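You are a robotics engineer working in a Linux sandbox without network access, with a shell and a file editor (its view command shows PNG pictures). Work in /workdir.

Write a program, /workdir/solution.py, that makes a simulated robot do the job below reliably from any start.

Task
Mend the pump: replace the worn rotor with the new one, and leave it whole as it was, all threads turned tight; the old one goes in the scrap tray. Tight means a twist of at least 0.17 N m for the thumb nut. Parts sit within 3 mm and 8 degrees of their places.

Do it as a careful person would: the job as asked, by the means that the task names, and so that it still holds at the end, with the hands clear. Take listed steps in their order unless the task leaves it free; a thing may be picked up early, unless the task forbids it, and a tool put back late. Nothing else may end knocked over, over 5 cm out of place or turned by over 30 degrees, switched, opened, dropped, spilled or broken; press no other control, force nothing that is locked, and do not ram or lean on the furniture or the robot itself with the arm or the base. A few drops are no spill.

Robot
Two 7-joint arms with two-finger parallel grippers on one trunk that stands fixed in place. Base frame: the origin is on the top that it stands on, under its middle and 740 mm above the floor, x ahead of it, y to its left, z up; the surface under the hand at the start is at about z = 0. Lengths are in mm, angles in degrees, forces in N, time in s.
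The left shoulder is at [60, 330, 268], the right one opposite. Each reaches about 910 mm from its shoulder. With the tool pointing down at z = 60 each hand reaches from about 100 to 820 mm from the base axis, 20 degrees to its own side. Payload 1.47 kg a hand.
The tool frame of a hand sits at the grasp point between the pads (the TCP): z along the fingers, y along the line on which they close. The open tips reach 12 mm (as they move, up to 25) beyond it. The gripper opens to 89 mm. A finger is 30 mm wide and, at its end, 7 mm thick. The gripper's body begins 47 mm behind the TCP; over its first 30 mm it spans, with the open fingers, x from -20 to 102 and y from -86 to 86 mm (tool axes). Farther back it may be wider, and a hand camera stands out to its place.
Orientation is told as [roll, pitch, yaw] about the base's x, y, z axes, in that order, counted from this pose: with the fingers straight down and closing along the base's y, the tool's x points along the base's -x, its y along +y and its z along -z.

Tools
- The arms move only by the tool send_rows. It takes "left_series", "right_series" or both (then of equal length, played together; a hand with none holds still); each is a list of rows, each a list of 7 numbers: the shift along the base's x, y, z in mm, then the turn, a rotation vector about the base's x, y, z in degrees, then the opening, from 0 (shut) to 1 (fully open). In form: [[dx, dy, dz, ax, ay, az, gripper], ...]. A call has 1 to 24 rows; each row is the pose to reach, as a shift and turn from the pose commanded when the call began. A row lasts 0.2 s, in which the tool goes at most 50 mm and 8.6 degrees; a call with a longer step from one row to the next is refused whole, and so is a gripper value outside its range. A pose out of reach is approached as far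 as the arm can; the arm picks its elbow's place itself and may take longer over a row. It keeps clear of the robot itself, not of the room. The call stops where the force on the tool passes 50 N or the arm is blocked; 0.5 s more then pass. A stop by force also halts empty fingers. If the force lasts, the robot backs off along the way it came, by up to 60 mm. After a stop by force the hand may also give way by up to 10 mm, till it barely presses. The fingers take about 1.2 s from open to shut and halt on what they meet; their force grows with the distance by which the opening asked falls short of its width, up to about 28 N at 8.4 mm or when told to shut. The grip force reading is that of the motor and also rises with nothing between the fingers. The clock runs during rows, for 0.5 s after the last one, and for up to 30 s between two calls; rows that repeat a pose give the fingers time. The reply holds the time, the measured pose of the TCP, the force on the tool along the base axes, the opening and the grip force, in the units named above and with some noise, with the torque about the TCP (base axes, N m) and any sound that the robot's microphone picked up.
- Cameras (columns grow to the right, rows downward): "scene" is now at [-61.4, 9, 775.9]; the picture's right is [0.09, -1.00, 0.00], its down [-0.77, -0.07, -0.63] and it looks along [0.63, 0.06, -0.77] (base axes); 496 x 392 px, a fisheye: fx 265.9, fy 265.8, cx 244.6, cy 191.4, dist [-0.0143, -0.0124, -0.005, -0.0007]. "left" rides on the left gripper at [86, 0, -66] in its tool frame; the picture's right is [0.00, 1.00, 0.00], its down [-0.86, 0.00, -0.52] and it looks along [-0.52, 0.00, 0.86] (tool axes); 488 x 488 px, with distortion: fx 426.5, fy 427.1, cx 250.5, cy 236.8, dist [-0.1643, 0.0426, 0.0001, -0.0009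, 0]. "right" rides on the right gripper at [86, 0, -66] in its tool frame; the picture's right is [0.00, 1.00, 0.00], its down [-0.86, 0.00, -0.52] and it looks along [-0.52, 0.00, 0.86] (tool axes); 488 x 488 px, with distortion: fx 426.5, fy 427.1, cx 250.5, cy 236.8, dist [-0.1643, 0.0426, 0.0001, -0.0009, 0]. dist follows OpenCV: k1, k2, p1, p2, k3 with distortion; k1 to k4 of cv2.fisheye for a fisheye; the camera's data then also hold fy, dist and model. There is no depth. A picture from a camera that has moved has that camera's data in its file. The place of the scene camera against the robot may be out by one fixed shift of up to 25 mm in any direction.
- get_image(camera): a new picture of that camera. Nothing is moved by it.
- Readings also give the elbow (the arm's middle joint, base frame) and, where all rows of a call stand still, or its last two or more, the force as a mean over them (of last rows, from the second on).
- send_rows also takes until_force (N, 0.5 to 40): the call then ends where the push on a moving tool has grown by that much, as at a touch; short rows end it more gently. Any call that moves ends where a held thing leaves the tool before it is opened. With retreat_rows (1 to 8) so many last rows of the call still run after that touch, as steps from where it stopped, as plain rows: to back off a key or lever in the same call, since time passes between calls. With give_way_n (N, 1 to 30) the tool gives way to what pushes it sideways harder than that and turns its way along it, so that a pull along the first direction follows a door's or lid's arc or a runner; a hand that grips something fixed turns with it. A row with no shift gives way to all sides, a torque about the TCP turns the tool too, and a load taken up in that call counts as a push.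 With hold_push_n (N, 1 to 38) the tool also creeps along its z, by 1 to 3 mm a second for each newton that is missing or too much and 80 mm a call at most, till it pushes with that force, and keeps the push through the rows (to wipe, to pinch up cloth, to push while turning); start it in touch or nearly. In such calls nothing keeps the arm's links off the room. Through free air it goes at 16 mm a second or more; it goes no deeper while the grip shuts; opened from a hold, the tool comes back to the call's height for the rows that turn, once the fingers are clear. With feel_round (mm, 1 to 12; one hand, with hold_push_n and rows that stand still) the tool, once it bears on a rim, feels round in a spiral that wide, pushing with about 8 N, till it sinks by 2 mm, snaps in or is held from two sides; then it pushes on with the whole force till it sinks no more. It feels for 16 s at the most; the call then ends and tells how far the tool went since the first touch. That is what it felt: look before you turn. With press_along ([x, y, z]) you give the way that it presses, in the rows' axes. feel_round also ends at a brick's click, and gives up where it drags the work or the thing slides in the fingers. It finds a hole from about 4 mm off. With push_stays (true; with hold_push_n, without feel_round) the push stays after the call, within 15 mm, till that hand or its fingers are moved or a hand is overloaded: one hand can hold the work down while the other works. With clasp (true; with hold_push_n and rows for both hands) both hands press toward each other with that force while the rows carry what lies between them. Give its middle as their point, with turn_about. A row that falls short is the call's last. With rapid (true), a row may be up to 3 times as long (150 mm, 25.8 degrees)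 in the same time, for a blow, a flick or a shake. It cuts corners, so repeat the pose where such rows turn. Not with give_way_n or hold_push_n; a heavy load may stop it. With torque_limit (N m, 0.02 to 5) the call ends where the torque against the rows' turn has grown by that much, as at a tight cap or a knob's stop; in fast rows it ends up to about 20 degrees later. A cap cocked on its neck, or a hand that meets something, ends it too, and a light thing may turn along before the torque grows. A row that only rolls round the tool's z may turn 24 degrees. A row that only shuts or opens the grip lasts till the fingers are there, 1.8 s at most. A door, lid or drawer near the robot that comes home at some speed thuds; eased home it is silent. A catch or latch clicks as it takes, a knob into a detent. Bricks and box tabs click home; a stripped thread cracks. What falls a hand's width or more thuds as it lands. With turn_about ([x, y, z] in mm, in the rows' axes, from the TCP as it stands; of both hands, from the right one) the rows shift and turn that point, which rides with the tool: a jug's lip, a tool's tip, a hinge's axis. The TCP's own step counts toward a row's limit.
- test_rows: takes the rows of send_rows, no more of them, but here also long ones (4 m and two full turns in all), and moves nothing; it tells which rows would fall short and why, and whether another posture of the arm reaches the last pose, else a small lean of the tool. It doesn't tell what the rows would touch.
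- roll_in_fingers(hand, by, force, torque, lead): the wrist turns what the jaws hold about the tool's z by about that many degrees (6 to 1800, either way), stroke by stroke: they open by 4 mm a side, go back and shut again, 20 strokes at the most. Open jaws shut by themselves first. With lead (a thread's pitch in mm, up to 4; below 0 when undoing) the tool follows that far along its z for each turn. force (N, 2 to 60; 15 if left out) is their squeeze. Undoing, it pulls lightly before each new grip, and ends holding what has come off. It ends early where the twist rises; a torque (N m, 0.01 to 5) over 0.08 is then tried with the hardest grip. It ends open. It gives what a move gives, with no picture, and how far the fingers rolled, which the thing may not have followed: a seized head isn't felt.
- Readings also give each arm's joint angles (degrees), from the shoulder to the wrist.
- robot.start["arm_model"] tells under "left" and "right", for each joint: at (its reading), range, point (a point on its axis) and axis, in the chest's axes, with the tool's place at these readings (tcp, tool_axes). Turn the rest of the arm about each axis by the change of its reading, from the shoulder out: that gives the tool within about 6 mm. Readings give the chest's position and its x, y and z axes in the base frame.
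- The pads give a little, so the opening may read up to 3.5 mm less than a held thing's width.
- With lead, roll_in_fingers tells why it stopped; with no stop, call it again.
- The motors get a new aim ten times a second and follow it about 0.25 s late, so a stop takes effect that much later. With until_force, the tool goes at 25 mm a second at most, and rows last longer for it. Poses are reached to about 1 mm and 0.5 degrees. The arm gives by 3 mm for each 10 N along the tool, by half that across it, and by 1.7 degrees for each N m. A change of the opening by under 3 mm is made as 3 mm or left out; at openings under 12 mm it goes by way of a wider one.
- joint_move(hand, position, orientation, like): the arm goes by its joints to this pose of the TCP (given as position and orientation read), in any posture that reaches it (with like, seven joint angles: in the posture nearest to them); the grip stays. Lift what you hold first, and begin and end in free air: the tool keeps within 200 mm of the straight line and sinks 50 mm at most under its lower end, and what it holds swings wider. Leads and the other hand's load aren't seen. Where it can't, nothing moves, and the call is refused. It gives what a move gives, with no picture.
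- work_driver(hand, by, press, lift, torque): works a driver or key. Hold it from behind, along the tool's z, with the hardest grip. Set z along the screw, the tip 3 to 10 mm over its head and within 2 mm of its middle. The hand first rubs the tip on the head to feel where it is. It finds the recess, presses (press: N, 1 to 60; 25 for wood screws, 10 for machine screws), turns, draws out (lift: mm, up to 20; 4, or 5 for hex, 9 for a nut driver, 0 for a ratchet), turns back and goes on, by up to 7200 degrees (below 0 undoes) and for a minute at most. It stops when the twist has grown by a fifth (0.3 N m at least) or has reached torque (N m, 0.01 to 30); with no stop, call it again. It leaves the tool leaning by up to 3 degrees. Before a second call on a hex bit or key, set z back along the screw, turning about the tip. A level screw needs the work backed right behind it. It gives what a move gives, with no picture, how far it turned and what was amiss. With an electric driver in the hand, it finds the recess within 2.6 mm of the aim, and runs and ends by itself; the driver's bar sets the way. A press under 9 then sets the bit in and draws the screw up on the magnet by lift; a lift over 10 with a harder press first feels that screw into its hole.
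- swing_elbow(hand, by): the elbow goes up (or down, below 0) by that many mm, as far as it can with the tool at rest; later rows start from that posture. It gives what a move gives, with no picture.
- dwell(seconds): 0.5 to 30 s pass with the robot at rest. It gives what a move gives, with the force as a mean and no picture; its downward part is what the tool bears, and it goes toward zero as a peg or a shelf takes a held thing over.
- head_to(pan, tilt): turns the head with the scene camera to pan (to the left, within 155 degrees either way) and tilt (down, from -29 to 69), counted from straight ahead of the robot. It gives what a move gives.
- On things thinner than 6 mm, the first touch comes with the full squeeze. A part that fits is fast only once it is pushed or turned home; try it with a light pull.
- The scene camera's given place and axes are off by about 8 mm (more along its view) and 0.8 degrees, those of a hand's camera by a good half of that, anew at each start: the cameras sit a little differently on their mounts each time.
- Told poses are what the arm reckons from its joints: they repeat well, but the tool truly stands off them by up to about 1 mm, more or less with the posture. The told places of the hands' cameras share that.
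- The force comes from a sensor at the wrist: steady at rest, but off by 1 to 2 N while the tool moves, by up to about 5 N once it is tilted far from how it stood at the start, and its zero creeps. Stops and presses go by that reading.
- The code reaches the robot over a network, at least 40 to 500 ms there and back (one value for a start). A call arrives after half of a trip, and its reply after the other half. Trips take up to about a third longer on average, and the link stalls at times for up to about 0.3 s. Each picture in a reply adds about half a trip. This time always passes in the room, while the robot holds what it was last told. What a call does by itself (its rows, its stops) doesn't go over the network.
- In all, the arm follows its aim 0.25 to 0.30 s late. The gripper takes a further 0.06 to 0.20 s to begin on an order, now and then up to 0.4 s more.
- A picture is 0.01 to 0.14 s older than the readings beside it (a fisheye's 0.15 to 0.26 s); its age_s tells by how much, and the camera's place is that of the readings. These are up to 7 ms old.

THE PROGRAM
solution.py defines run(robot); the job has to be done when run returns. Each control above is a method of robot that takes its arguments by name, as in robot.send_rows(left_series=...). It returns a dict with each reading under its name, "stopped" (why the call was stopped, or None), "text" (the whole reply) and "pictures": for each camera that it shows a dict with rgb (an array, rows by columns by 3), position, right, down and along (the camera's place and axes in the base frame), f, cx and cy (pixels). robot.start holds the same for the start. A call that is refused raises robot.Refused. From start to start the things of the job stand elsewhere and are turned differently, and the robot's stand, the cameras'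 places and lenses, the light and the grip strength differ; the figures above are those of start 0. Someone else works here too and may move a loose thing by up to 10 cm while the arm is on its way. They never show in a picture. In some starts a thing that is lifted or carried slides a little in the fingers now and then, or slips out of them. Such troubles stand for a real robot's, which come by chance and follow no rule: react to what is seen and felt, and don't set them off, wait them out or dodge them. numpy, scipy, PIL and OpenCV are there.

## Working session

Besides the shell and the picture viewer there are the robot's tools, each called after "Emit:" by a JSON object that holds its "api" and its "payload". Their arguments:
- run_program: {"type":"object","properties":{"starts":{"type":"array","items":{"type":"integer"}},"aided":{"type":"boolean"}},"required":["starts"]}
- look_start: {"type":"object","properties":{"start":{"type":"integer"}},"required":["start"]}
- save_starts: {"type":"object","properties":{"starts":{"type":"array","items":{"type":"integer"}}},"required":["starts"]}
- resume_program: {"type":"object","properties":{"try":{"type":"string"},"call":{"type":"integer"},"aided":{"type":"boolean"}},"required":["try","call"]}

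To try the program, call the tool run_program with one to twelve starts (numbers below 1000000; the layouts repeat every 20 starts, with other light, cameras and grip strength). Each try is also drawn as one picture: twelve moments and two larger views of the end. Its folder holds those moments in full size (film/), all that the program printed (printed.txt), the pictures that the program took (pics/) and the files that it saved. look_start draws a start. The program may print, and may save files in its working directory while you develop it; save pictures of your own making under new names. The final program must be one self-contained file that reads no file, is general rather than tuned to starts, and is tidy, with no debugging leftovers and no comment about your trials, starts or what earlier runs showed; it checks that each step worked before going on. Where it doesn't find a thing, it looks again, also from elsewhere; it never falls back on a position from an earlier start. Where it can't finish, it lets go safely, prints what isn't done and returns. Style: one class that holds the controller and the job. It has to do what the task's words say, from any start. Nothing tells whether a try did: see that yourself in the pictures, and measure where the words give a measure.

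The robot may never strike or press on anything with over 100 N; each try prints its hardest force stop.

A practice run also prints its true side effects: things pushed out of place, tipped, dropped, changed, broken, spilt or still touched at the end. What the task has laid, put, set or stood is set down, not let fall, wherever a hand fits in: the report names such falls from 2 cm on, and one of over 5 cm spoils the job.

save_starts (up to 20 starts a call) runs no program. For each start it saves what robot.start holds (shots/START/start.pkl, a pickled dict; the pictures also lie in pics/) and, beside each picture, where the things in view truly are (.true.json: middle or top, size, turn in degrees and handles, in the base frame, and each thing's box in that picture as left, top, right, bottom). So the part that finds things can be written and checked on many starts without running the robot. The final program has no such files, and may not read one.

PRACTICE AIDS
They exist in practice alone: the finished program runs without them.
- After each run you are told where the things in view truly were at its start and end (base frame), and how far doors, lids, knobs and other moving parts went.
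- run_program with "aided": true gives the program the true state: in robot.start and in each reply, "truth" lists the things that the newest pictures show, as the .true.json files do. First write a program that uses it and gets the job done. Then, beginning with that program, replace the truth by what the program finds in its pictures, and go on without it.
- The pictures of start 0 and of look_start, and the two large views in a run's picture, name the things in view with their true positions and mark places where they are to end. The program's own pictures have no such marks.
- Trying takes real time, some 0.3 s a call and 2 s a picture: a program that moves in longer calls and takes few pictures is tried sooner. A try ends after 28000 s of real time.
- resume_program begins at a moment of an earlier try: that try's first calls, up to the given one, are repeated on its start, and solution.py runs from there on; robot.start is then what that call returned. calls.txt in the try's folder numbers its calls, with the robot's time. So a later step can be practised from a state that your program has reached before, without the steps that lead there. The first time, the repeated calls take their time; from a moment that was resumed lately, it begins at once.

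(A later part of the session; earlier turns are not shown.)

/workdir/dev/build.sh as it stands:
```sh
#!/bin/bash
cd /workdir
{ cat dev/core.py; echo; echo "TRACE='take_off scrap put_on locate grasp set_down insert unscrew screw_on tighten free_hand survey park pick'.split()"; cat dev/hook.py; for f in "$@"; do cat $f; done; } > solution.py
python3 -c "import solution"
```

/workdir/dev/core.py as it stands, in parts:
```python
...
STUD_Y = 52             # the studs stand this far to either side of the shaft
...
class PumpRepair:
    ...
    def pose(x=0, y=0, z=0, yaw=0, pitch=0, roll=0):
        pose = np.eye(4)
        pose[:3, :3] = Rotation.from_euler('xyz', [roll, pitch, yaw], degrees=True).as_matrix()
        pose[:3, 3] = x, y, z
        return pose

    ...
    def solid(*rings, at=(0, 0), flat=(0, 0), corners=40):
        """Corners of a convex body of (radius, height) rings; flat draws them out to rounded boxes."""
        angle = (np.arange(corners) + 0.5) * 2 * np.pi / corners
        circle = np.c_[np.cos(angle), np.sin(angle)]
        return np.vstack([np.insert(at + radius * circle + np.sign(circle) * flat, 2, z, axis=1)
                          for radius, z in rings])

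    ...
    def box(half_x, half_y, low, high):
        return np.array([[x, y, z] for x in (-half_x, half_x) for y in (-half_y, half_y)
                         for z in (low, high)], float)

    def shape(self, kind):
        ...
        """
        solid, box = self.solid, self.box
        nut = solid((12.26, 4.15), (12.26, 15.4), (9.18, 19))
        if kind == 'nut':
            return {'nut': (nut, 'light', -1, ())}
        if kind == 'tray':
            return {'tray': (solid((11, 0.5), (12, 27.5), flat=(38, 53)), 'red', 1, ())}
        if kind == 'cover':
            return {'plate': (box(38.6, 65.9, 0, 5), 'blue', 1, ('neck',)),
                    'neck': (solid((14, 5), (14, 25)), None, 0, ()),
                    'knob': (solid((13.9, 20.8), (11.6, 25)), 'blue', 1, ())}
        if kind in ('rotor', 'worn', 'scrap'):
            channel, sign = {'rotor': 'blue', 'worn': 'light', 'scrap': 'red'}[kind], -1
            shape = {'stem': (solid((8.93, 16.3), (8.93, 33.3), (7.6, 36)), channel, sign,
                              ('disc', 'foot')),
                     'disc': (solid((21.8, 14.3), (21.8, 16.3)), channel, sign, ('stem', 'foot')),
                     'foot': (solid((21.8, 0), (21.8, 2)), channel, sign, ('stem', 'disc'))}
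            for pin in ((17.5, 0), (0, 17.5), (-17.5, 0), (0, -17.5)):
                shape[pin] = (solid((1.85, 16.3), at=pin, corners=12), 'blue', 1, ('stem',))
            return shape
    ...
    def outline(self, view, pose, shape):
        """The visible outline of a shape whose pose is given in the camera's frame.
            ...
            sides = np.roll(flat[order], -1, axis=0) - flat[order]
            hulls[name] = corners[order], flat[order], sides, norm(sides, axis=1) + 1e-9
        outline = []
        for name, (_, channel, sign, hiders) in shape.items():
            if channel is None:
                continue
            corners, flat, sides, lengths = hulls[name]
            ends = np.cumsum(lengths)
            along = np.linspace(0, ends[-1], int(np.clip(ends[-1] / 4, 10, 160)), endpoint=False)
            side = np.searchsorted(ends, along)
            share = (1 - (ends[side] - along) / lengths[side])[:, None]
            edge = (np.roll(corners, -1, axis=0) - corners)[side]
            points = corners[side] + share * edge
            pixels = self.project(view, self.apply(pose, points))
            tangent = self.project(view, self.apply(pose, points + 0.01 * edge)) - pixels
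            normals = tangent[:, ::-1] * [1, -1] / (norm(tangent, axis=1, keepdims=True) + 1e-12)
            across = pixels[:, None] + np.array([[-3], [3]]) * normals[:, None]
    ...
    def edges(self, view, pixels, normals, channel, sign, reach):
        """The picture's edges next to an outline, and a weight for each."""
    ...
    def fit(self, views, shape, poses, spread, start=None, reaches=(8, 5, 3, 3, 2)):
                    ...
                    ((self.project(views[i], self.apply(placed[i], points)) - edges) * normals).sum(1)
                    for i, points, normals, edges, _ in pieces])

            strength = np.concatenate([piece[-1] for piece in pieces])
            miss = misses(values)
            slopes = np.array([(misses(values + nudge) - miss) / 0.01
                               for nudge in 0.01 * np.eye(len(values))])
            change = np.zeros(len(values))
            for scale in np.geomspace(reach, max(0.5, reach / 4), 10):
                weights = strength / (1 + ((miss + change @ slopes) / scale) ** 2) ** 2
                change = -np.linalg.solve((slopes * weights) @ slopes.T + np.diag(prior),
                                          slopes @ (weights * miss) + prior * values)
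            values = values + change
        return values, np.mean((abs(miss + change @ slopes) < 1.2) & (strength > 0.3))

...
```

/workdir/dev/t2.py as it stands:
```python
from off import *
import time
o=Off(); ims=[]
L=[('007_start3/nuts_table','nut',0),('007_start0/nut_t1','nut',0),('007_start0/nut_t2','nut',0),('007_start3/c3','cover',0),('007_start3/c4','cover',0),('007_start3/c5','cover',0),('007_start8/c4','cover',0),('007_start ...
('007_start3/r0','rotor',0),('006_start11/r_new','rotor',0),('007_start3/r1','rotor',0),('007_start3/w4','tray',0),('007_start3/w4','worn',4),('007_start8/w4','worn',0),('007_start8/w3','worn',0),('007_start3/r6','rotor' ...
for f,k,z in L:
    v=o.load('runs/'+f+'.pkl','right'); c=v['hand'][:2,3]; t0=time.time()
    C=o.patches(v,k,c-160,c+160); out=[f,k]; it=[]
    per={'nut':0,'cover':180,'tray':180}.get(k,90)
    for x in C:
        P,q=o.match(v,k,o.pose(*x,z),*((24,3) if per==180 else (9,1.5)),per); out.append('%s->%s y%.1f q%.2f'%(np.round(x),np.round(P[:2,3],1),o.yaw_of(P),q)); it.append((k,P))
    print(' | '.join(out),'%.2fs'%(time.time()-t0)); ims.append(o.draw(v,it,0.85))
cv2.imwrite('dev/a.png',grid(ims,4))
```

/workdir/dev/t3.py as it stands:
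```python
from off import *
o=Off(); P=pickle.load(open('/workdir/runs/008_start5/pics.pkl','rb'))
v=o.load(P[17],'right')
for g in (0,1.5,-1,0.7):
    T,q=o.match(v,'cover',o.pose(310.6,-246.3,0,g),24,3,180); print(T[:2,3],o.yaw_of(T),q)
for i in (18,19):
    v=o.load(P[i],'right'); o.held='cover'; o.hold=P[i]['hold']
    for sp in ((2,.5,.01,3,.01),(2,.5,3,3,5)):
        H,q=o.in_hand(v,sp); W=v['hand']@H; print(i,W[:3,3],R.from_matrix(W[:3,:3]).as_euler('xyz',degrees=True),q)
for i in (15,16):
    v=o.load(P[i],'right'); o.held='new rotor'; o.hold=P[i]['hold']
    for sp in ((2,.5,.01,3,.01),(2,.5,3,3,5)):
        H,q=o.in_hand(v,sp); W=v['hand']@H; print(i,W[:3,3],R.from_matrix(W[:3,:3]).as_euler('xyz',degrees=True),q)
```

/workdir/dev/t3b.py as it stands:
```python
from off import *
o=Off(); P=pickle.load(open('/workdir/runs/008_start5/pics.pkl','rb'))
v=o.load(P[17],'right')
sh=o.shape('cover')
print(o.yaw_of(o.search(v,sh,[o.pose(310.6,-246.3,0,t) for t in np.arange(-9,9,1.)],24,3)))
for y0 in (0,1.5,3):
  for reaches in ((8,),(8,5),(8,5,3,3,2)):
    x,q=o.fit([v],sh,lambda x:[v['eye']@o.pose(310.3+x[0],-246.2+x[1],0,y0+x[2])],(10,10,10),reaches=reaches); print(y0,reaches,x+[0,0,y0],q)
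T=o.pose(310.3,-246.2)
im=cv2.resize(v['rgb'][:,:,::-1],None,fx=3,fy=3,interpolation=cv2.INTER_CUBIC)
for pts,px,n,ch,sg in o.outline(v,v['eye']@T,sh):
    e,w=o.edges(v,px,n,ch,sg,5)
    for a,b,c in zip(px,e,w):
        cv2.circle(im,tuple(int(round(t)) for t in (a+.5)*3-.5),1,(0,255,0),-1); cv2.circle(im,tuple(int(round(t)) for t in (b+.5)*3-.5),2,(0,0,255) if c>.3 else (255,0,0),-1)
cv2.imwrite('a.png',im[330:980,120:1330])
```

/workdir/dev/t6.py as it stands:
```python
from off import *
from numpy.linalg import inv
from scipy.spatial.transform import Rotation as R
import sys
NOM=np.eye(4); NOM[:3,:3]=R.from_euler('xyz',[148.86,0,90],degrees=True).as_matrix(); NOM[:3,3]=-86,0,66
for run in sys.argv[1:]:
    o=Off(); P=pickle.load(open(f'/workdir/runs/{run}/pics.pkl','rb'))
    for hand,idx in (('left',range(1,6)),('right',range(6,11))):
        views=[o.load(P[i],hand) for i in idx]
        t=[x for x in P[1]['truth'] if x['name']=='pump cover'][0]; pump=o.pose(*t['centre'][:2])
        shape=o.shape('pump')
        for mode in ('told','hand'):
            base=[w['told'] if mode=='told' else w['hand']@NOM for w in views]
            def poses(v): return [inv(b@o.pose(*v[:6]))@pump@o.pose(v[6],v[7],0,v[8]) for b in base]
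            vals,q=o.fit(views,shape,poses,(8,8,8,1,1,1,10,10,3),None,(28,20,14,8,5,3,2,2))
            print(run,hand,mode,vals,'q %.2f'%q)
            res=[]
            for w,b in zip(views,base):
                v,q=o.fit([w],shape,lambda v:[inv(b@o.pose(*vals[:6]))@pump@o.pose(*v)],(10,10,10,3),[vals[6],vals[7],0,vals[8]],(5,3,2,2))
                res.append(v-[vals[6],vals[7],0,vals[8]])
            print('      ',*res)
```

View /workdir/dev/a.png

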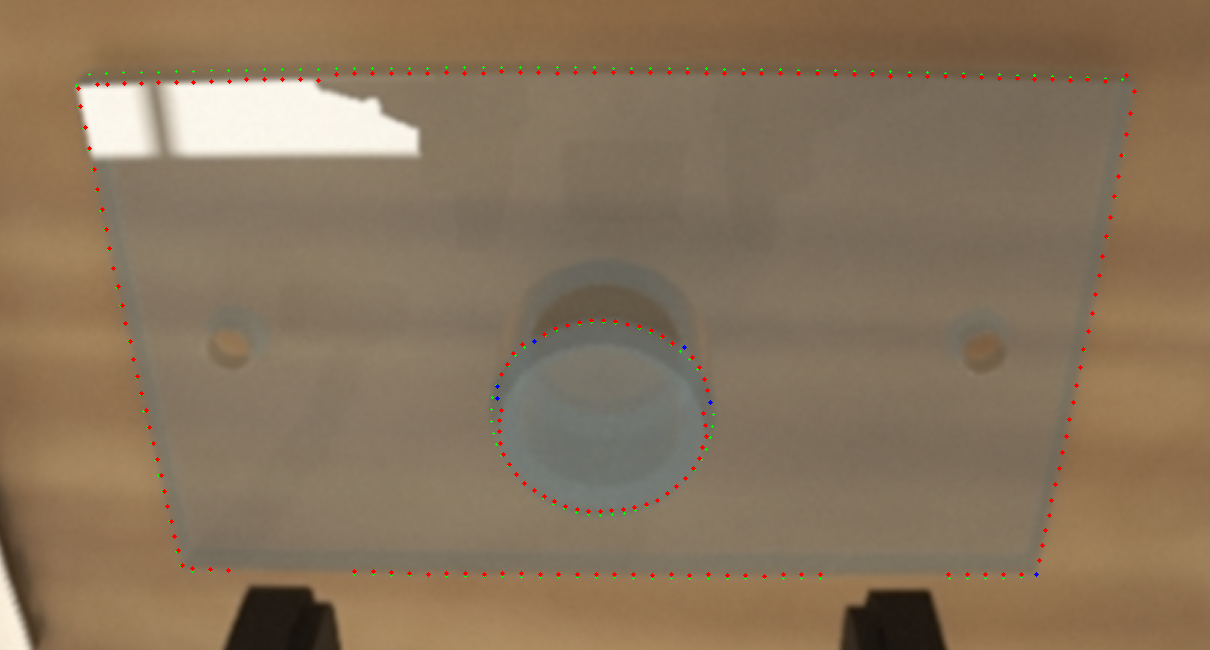

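```bash
cd /workdir/dev; cat >> t3b.py <<'E'
for yaw in (0,1.44):
  T=o.pose(310.3,-246.2,0,yaw)
  for pts,px,n,ch,sg in o.outline(v,v['eye']@T,sh)[:1]:
    e,w=o.edges(v,px,n,ch,sg,3)
    m=((px-e)*n).sum(1)
    print(yaw); print(np.c_[pts,m,w][::6])
E
python3 t3b.py | tail -56
```

```text
1.5 (8, 5, 3, 3, 2) [ 0.08 -0.1   1.4 ] 0.5714285714285714
3 (8,) [-0.15 -0.14  0.76] 0.5665024630541872
3 (8, 5) [-0.26 -0.13  0.83] 0.5812807881773399
3 (8, 5, 3, 3, 2) [ 0.09 -0.11  1.43] 0.5566502463054187
0
[[ 38.6  -65.9    5.     0.43   0.78]
 [ 21.58 -65.9    5.     0.46   0.68]
 [  4.57 -65.9    5.     0.2    0.71]
 [-12.45 -65.9    5.     0.09   0.66]
 [-29.46 -65.9    5.    -0.     0.66]
 [-38.6  -58.01   5.     1.18   0.61]
 [-38.6  -23.93   5.     0.77   0.6 ]
 [-38.6   -6.89   5.     0.81   0.56]
 [-38.6   10.15   5.     1.01   0.71]
 [-38.6   27.19   5.     0.47   0.64]
 [-38.6   61.27   5.     0.77   0.65]
 [-26.26  65.9    5.     0.54   0.64]
 [ -9.32  65.9    5.     0.72   0.81]
 [  7.63  65.9    5.     0.6    0.68]
 [ 24.58  65.9    5.     0.48   0.68]
 [ 38.6   65.9    0.23   3.5    0.  ]
 [ 38.6   52.13   0.     3.5    0.  ]
 [ 38.6   38.24   0.     3.5    0.  ]
 [ 38.6   24.35   0.     1.62   0.62]
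 [ 38.6   10.46   0.     1.47   0.44]
 [ 38.6   -3.43   0.     1.45   0.5 ]
 [ 38.6  -17.31   0.     1.26   0.36]
 [ 38.6  -31.2    0.     1.06   0.32]
 [ 38.6  -45.09   0.     1.01   0.44]
 [ 38.6  -58.98   0.     0.99   0.47]]
1.44
[[ 38.6  -65.9    5.    -1.12   0.16]
 [ 21.66 -65.9    5.    -0.65   0.75]
 [  4.72 -65.9    5.    -0.19   0.69]
 [-12.23 -65.9    5.     0.68   0.67]
 [-29.17 -65.9    5.     1.46   0.65]
 [-38.6  -58.34   5.    -1.33   0.59]
 [-38.6  -27.1    5.     0.01   0.71]
 [-38.6  -10.06   5.     0.61   0.63]
 [-38.6    6.99   5.     1.25   0.67]
 [-38.6   24.03   5.     1.66   0.7 ]
 [-38.6   41.07   5.     2.62   0.6 ]
 [-29.37  65.9    5.    -1.2    0.68]
 [-12.37  65.9    5.    -0.08   0.66]
 [  4.63  65.9    5.     0.65   0.65]
 [ 21.64  65.9    5.     1.73   0.69]
 [ 38.6   65.9    4.94   3.5    0.  ]
 [ 38.6   54.52   0.     0.     1.  ]
 [ 38.6   40.62   0.     0.63   1.  ]
 [ 38.6   26.73   0.     0.04   0.57]
 [ 38.6   12.84   0.     0.89   0.48]
 [ 38.6   -1.06   0.     1.56   0.45]
 [ 38.6  -14.95   0.     2.41   0.42]
 [ 38.6  -28.84   0.     2.96   0.39]
 [ 38.6  -42.74   0.    -1.86   0.  ]
 [ 38.6  -56.63   0.    -0.48   0.  ]]
```

```bash
cd /workdir/dev; sed -i 's|for scale in np.geomspace(reach, max(0.5, reach / 4), 10):|for scale in np.geomspace(reach + 1, max(2, reach / 3), 8):|' core.py; python3 t3.py; python3 t6.py 008_start0 008_start11 | grep told; cd ..;  python3 dev/t2.py 2>&1 | cut -c1-120
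```

```text
[ 310.11 -246.33] 0.909038741732081 0.5714285714285714
[ 310.09 -246.34] 0.9087001237993013 0.5615763546798029
[ 310.09 -246.34] 0.9075262472970309 0.5714285714285714
[ 310.09 -246.34] 0.9108473403457179 0.5566502463054187
18 [ 308.94 -246.37    0.1 ] [-0.05 -0.02  0.37] 0.6040268456375839
18 [ 308.64 -246.42   -0.43] [-0.05  0.04  0.34] 0.6513157894736842
19 [310.27 -50.32 102.24] [ -0.19   0.06 178.17] 0.3698630136986301
19 [310.46 -50.43 101.88] [ -0.18   0.25 178.13] 0.3618421052631579
15 [137.28 -43.51   0.38] [-0.02 -0.04 11.54] 0.8470588235294118
15 [137.01 -43.54   0.59] [-0.01  1.61 11.48] 0.8888888888888888
16 [310.38 -50.83  84.47] [  -0.37   -0.19 -179.33] 0.8235294117647058
16 [310.84 -50.82  84.46] [  -0.39    1.43 -179.27] 0.926829268292683
008_start0 left told [ 3.94  0.14  1.22 -0.38 -0.12 -0.45 -0.67 -0.    0.09] q 0.86
008_start0 right told [ 3.54  3.56  4.34  0.25 -0.1   0.14 -0.65  0.35  0.07] q 0.91
008_start11 left told [-2.1   2.27 -2.96  0.36 -0.19 -0.44  0.91 -0.5  -0.01] q 0.90
008_start11 right told [-3.41 -1.95  4.96  0.17  0.33 -0.22  0.36 -0.72 -0.09] q 0.88
007_start3/nuts_table | nut | [231. -57.]->[231.5 -56.8] y-0.0 q1.00 | [231.  22.]->[231.6  22.6] y-0.0 q0.95 | [301. -5
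007_start0/nut_t1 | nut | [176. -62.]->[175.4 -62.1] y0.0 q0.92 | [249.  39.]->[254.4  43. ] y0.0 q0.20 | [251. -39.]->[
007_start0/nut_t2 | nut | [175. -63.]->[175.  -62.5] y0.0 q1.00 | [ 283. -210.]->[ 284.8 -204.8] y-0.0 q0.47 | [252. -60
007_start3/c3 | cover | [ 290. -192.]->[ 291.9 -186.7] y0.3 q0.92 | [309. -98.]->[ 291.7 -121.8] y0.3 q0.17 0.68s
007_start3/c4 | cover | [ 291. -192.]->[ 291.7 -186.7] y0.3 q0.93 | [298. -99.]->[ 291.4 -127.2] y0.3 q0.25 0.73s
007_start3/c5 | cover | [ 293. -193.]->[ 293.5 -189. ] y0.3 q0.97 | [ 336. -102.]->[311.7 -87.1] y-18.8 q0.08 0.69s
007_start8/c4 | cover | [ 196. -201.]->[ 198.3 -201.8] y-0.5 q0.45 0.43s
007_start8/c5 | cover | [ 198. -198.]->[ 198.4 -199.1] y-0.5 q0.79 | [  93. -315.]->[  67.8 -310.1] y51.4 q0.27 | [ 249.
007_start3/r0 | rotor | [ 432. -257.]->[ 432.  -256.7] y-28.0 q0.94 0.14s
006_start11/r_new | rotor | [ 236. -247.]->[ 235.2 -248.2] y22.6 q0.43 0.14s
007_start3/r1 | rotor | [ 427. -253.]->[ 432.  -257.2] y-27.3 q0.87 0.15s
007_start3/w4 | tray | [345. 253.]->[340.4 252.9] y0.2 q0.86 0.29s
007_start3/w4 | worn | [322. 254.]->[319.1 243.8] y42.2 q0.08 | [369. 254.]->[376.3 253.4] y-0.3 q0.17 | [393. 209.]->[3
007_start8/w4 | worn | [286. 157.]->[286.5 160.1] y-0.3 q0.80 0.14s
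007_start8/w3 | worn | [285. 157.]->[286.4 159.6] y-0.5 q0.50 | [323. 193.]->[314.5 199.8] y25.6 q0.08 0.27s
007_start3/r6 | rotor | [390.   4.]->[388.6   5.5] y41.6 q0.11 0.17s
```

```bash
cd /workdir/dev; python3 - <<'E'
s=open('core.py').read()
a="""            return {'plate': (box(38.6, 65.9, 0, 5), 'blue', 1, ('neck',)),
                    'neck': (solid((14, 5), (14, 25)), None, 0, ()),
                    'knob': (solid((13.9, 20.8), (11.6, 25)), 'blue', 1, ())}
"""
b="""            holes = {y: (solid((2.75, 5), at=(0, y)), 'blue', -1, ('neck',)) for y in (-STUD_Y, STUD_Y)}
            return {'plate': (box(38.6, 65.8, 5, 5), 'blue', 1, ('neck',)),
                    'neck': (solid((14, 5), (14, 25)), None, 0, ()),
                    'knob': (solid((13.7, 20.8), (11.6, 25)), 'blue', 1, ()), **holes}
"""
assert a in s; s=s.replace(a,b)
s=s.replace("int(np.clip(ends[-1] / 4, 10, 160))","int(np.clip(ends[-1] / 4, 20, 160))")
open('core.py','w').write(s)
E
python3 t3.py; cd ..;  python3 dev/t2.py 2>&1 | cut -c1-120 | grep cover; dev/build.sh
```

```text
[ 311.   -246.29] 0.36381867016834124 0.8842975206611571
[ 311.   -246.29] 0.36372207289413233 0.8842975206611571
[ 311.   -246.29] 0.36193396453833043 0.8842975206611571
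[ 311.   -246.29] 0.3635327374817451 0.8842975206611571
18 [ 311.55 -246.26    0.11] [-0.05 -0.02  0.33] 0.6526315789473685
18 [ 311.26 -246.4    -0.25] [-0.05  0.25  0.3 ] 0.680628272251309
19 [309.79 -50.33 102.24] [ -0.19   0.06 178.13] 0.3894736842105263
19 [310.09 -50.38 101.91] [ -0.18   0.39 178.11] 0.4010416666666667
15 [137.33 -43.5    0.38] [-0.02 -0.04 11.55] 0.7789473684210526
15 [136.99 -43.55   0.61] [-0.01  1.74 11.43] 0.8586956521739131
16 [310.33 -50.83  84.47] [  -0.37   -0.19 -179.33] 0.8105263157894737
16 [310.83 -50.82  84.52] [  -0.39    1.57 -179.27] 0.9230769230769231
007_start3/c3 | cover | [ 290. -192.]->[ 290.9 -186.7] y0.3 q0.85 | [309. -98.]->[ 290.3 -120.1] y0.5 q0.20 0.80s
007_start3/c4 | cover | [ 291. -192.]->[ 290.8 -186.7] y0.3 q0.90 | [298. -99.]->[ 290.2 -119.8] y0.5 q0.20 0.87s
007_start3/c5 | cover | [ 293. -193.]->[ 293.4 -188.8] y0.3 q0.99 | [ 336. -102.]->[310.2 -87.7] y-19.3 q0.15 0.86s
007_start8/c4 | cover | [ 196. -201.]->[ 196.7 -201.6] y-0.3 q0.47 0.49s
007_start8/c5 | cover | [ 198. -198.]->[ 198.4 -198.8] y-0.4 q0.75 | [  93. -315.]->[  65.3 -305.6] y63.2 q0.28 | [ 249.
```

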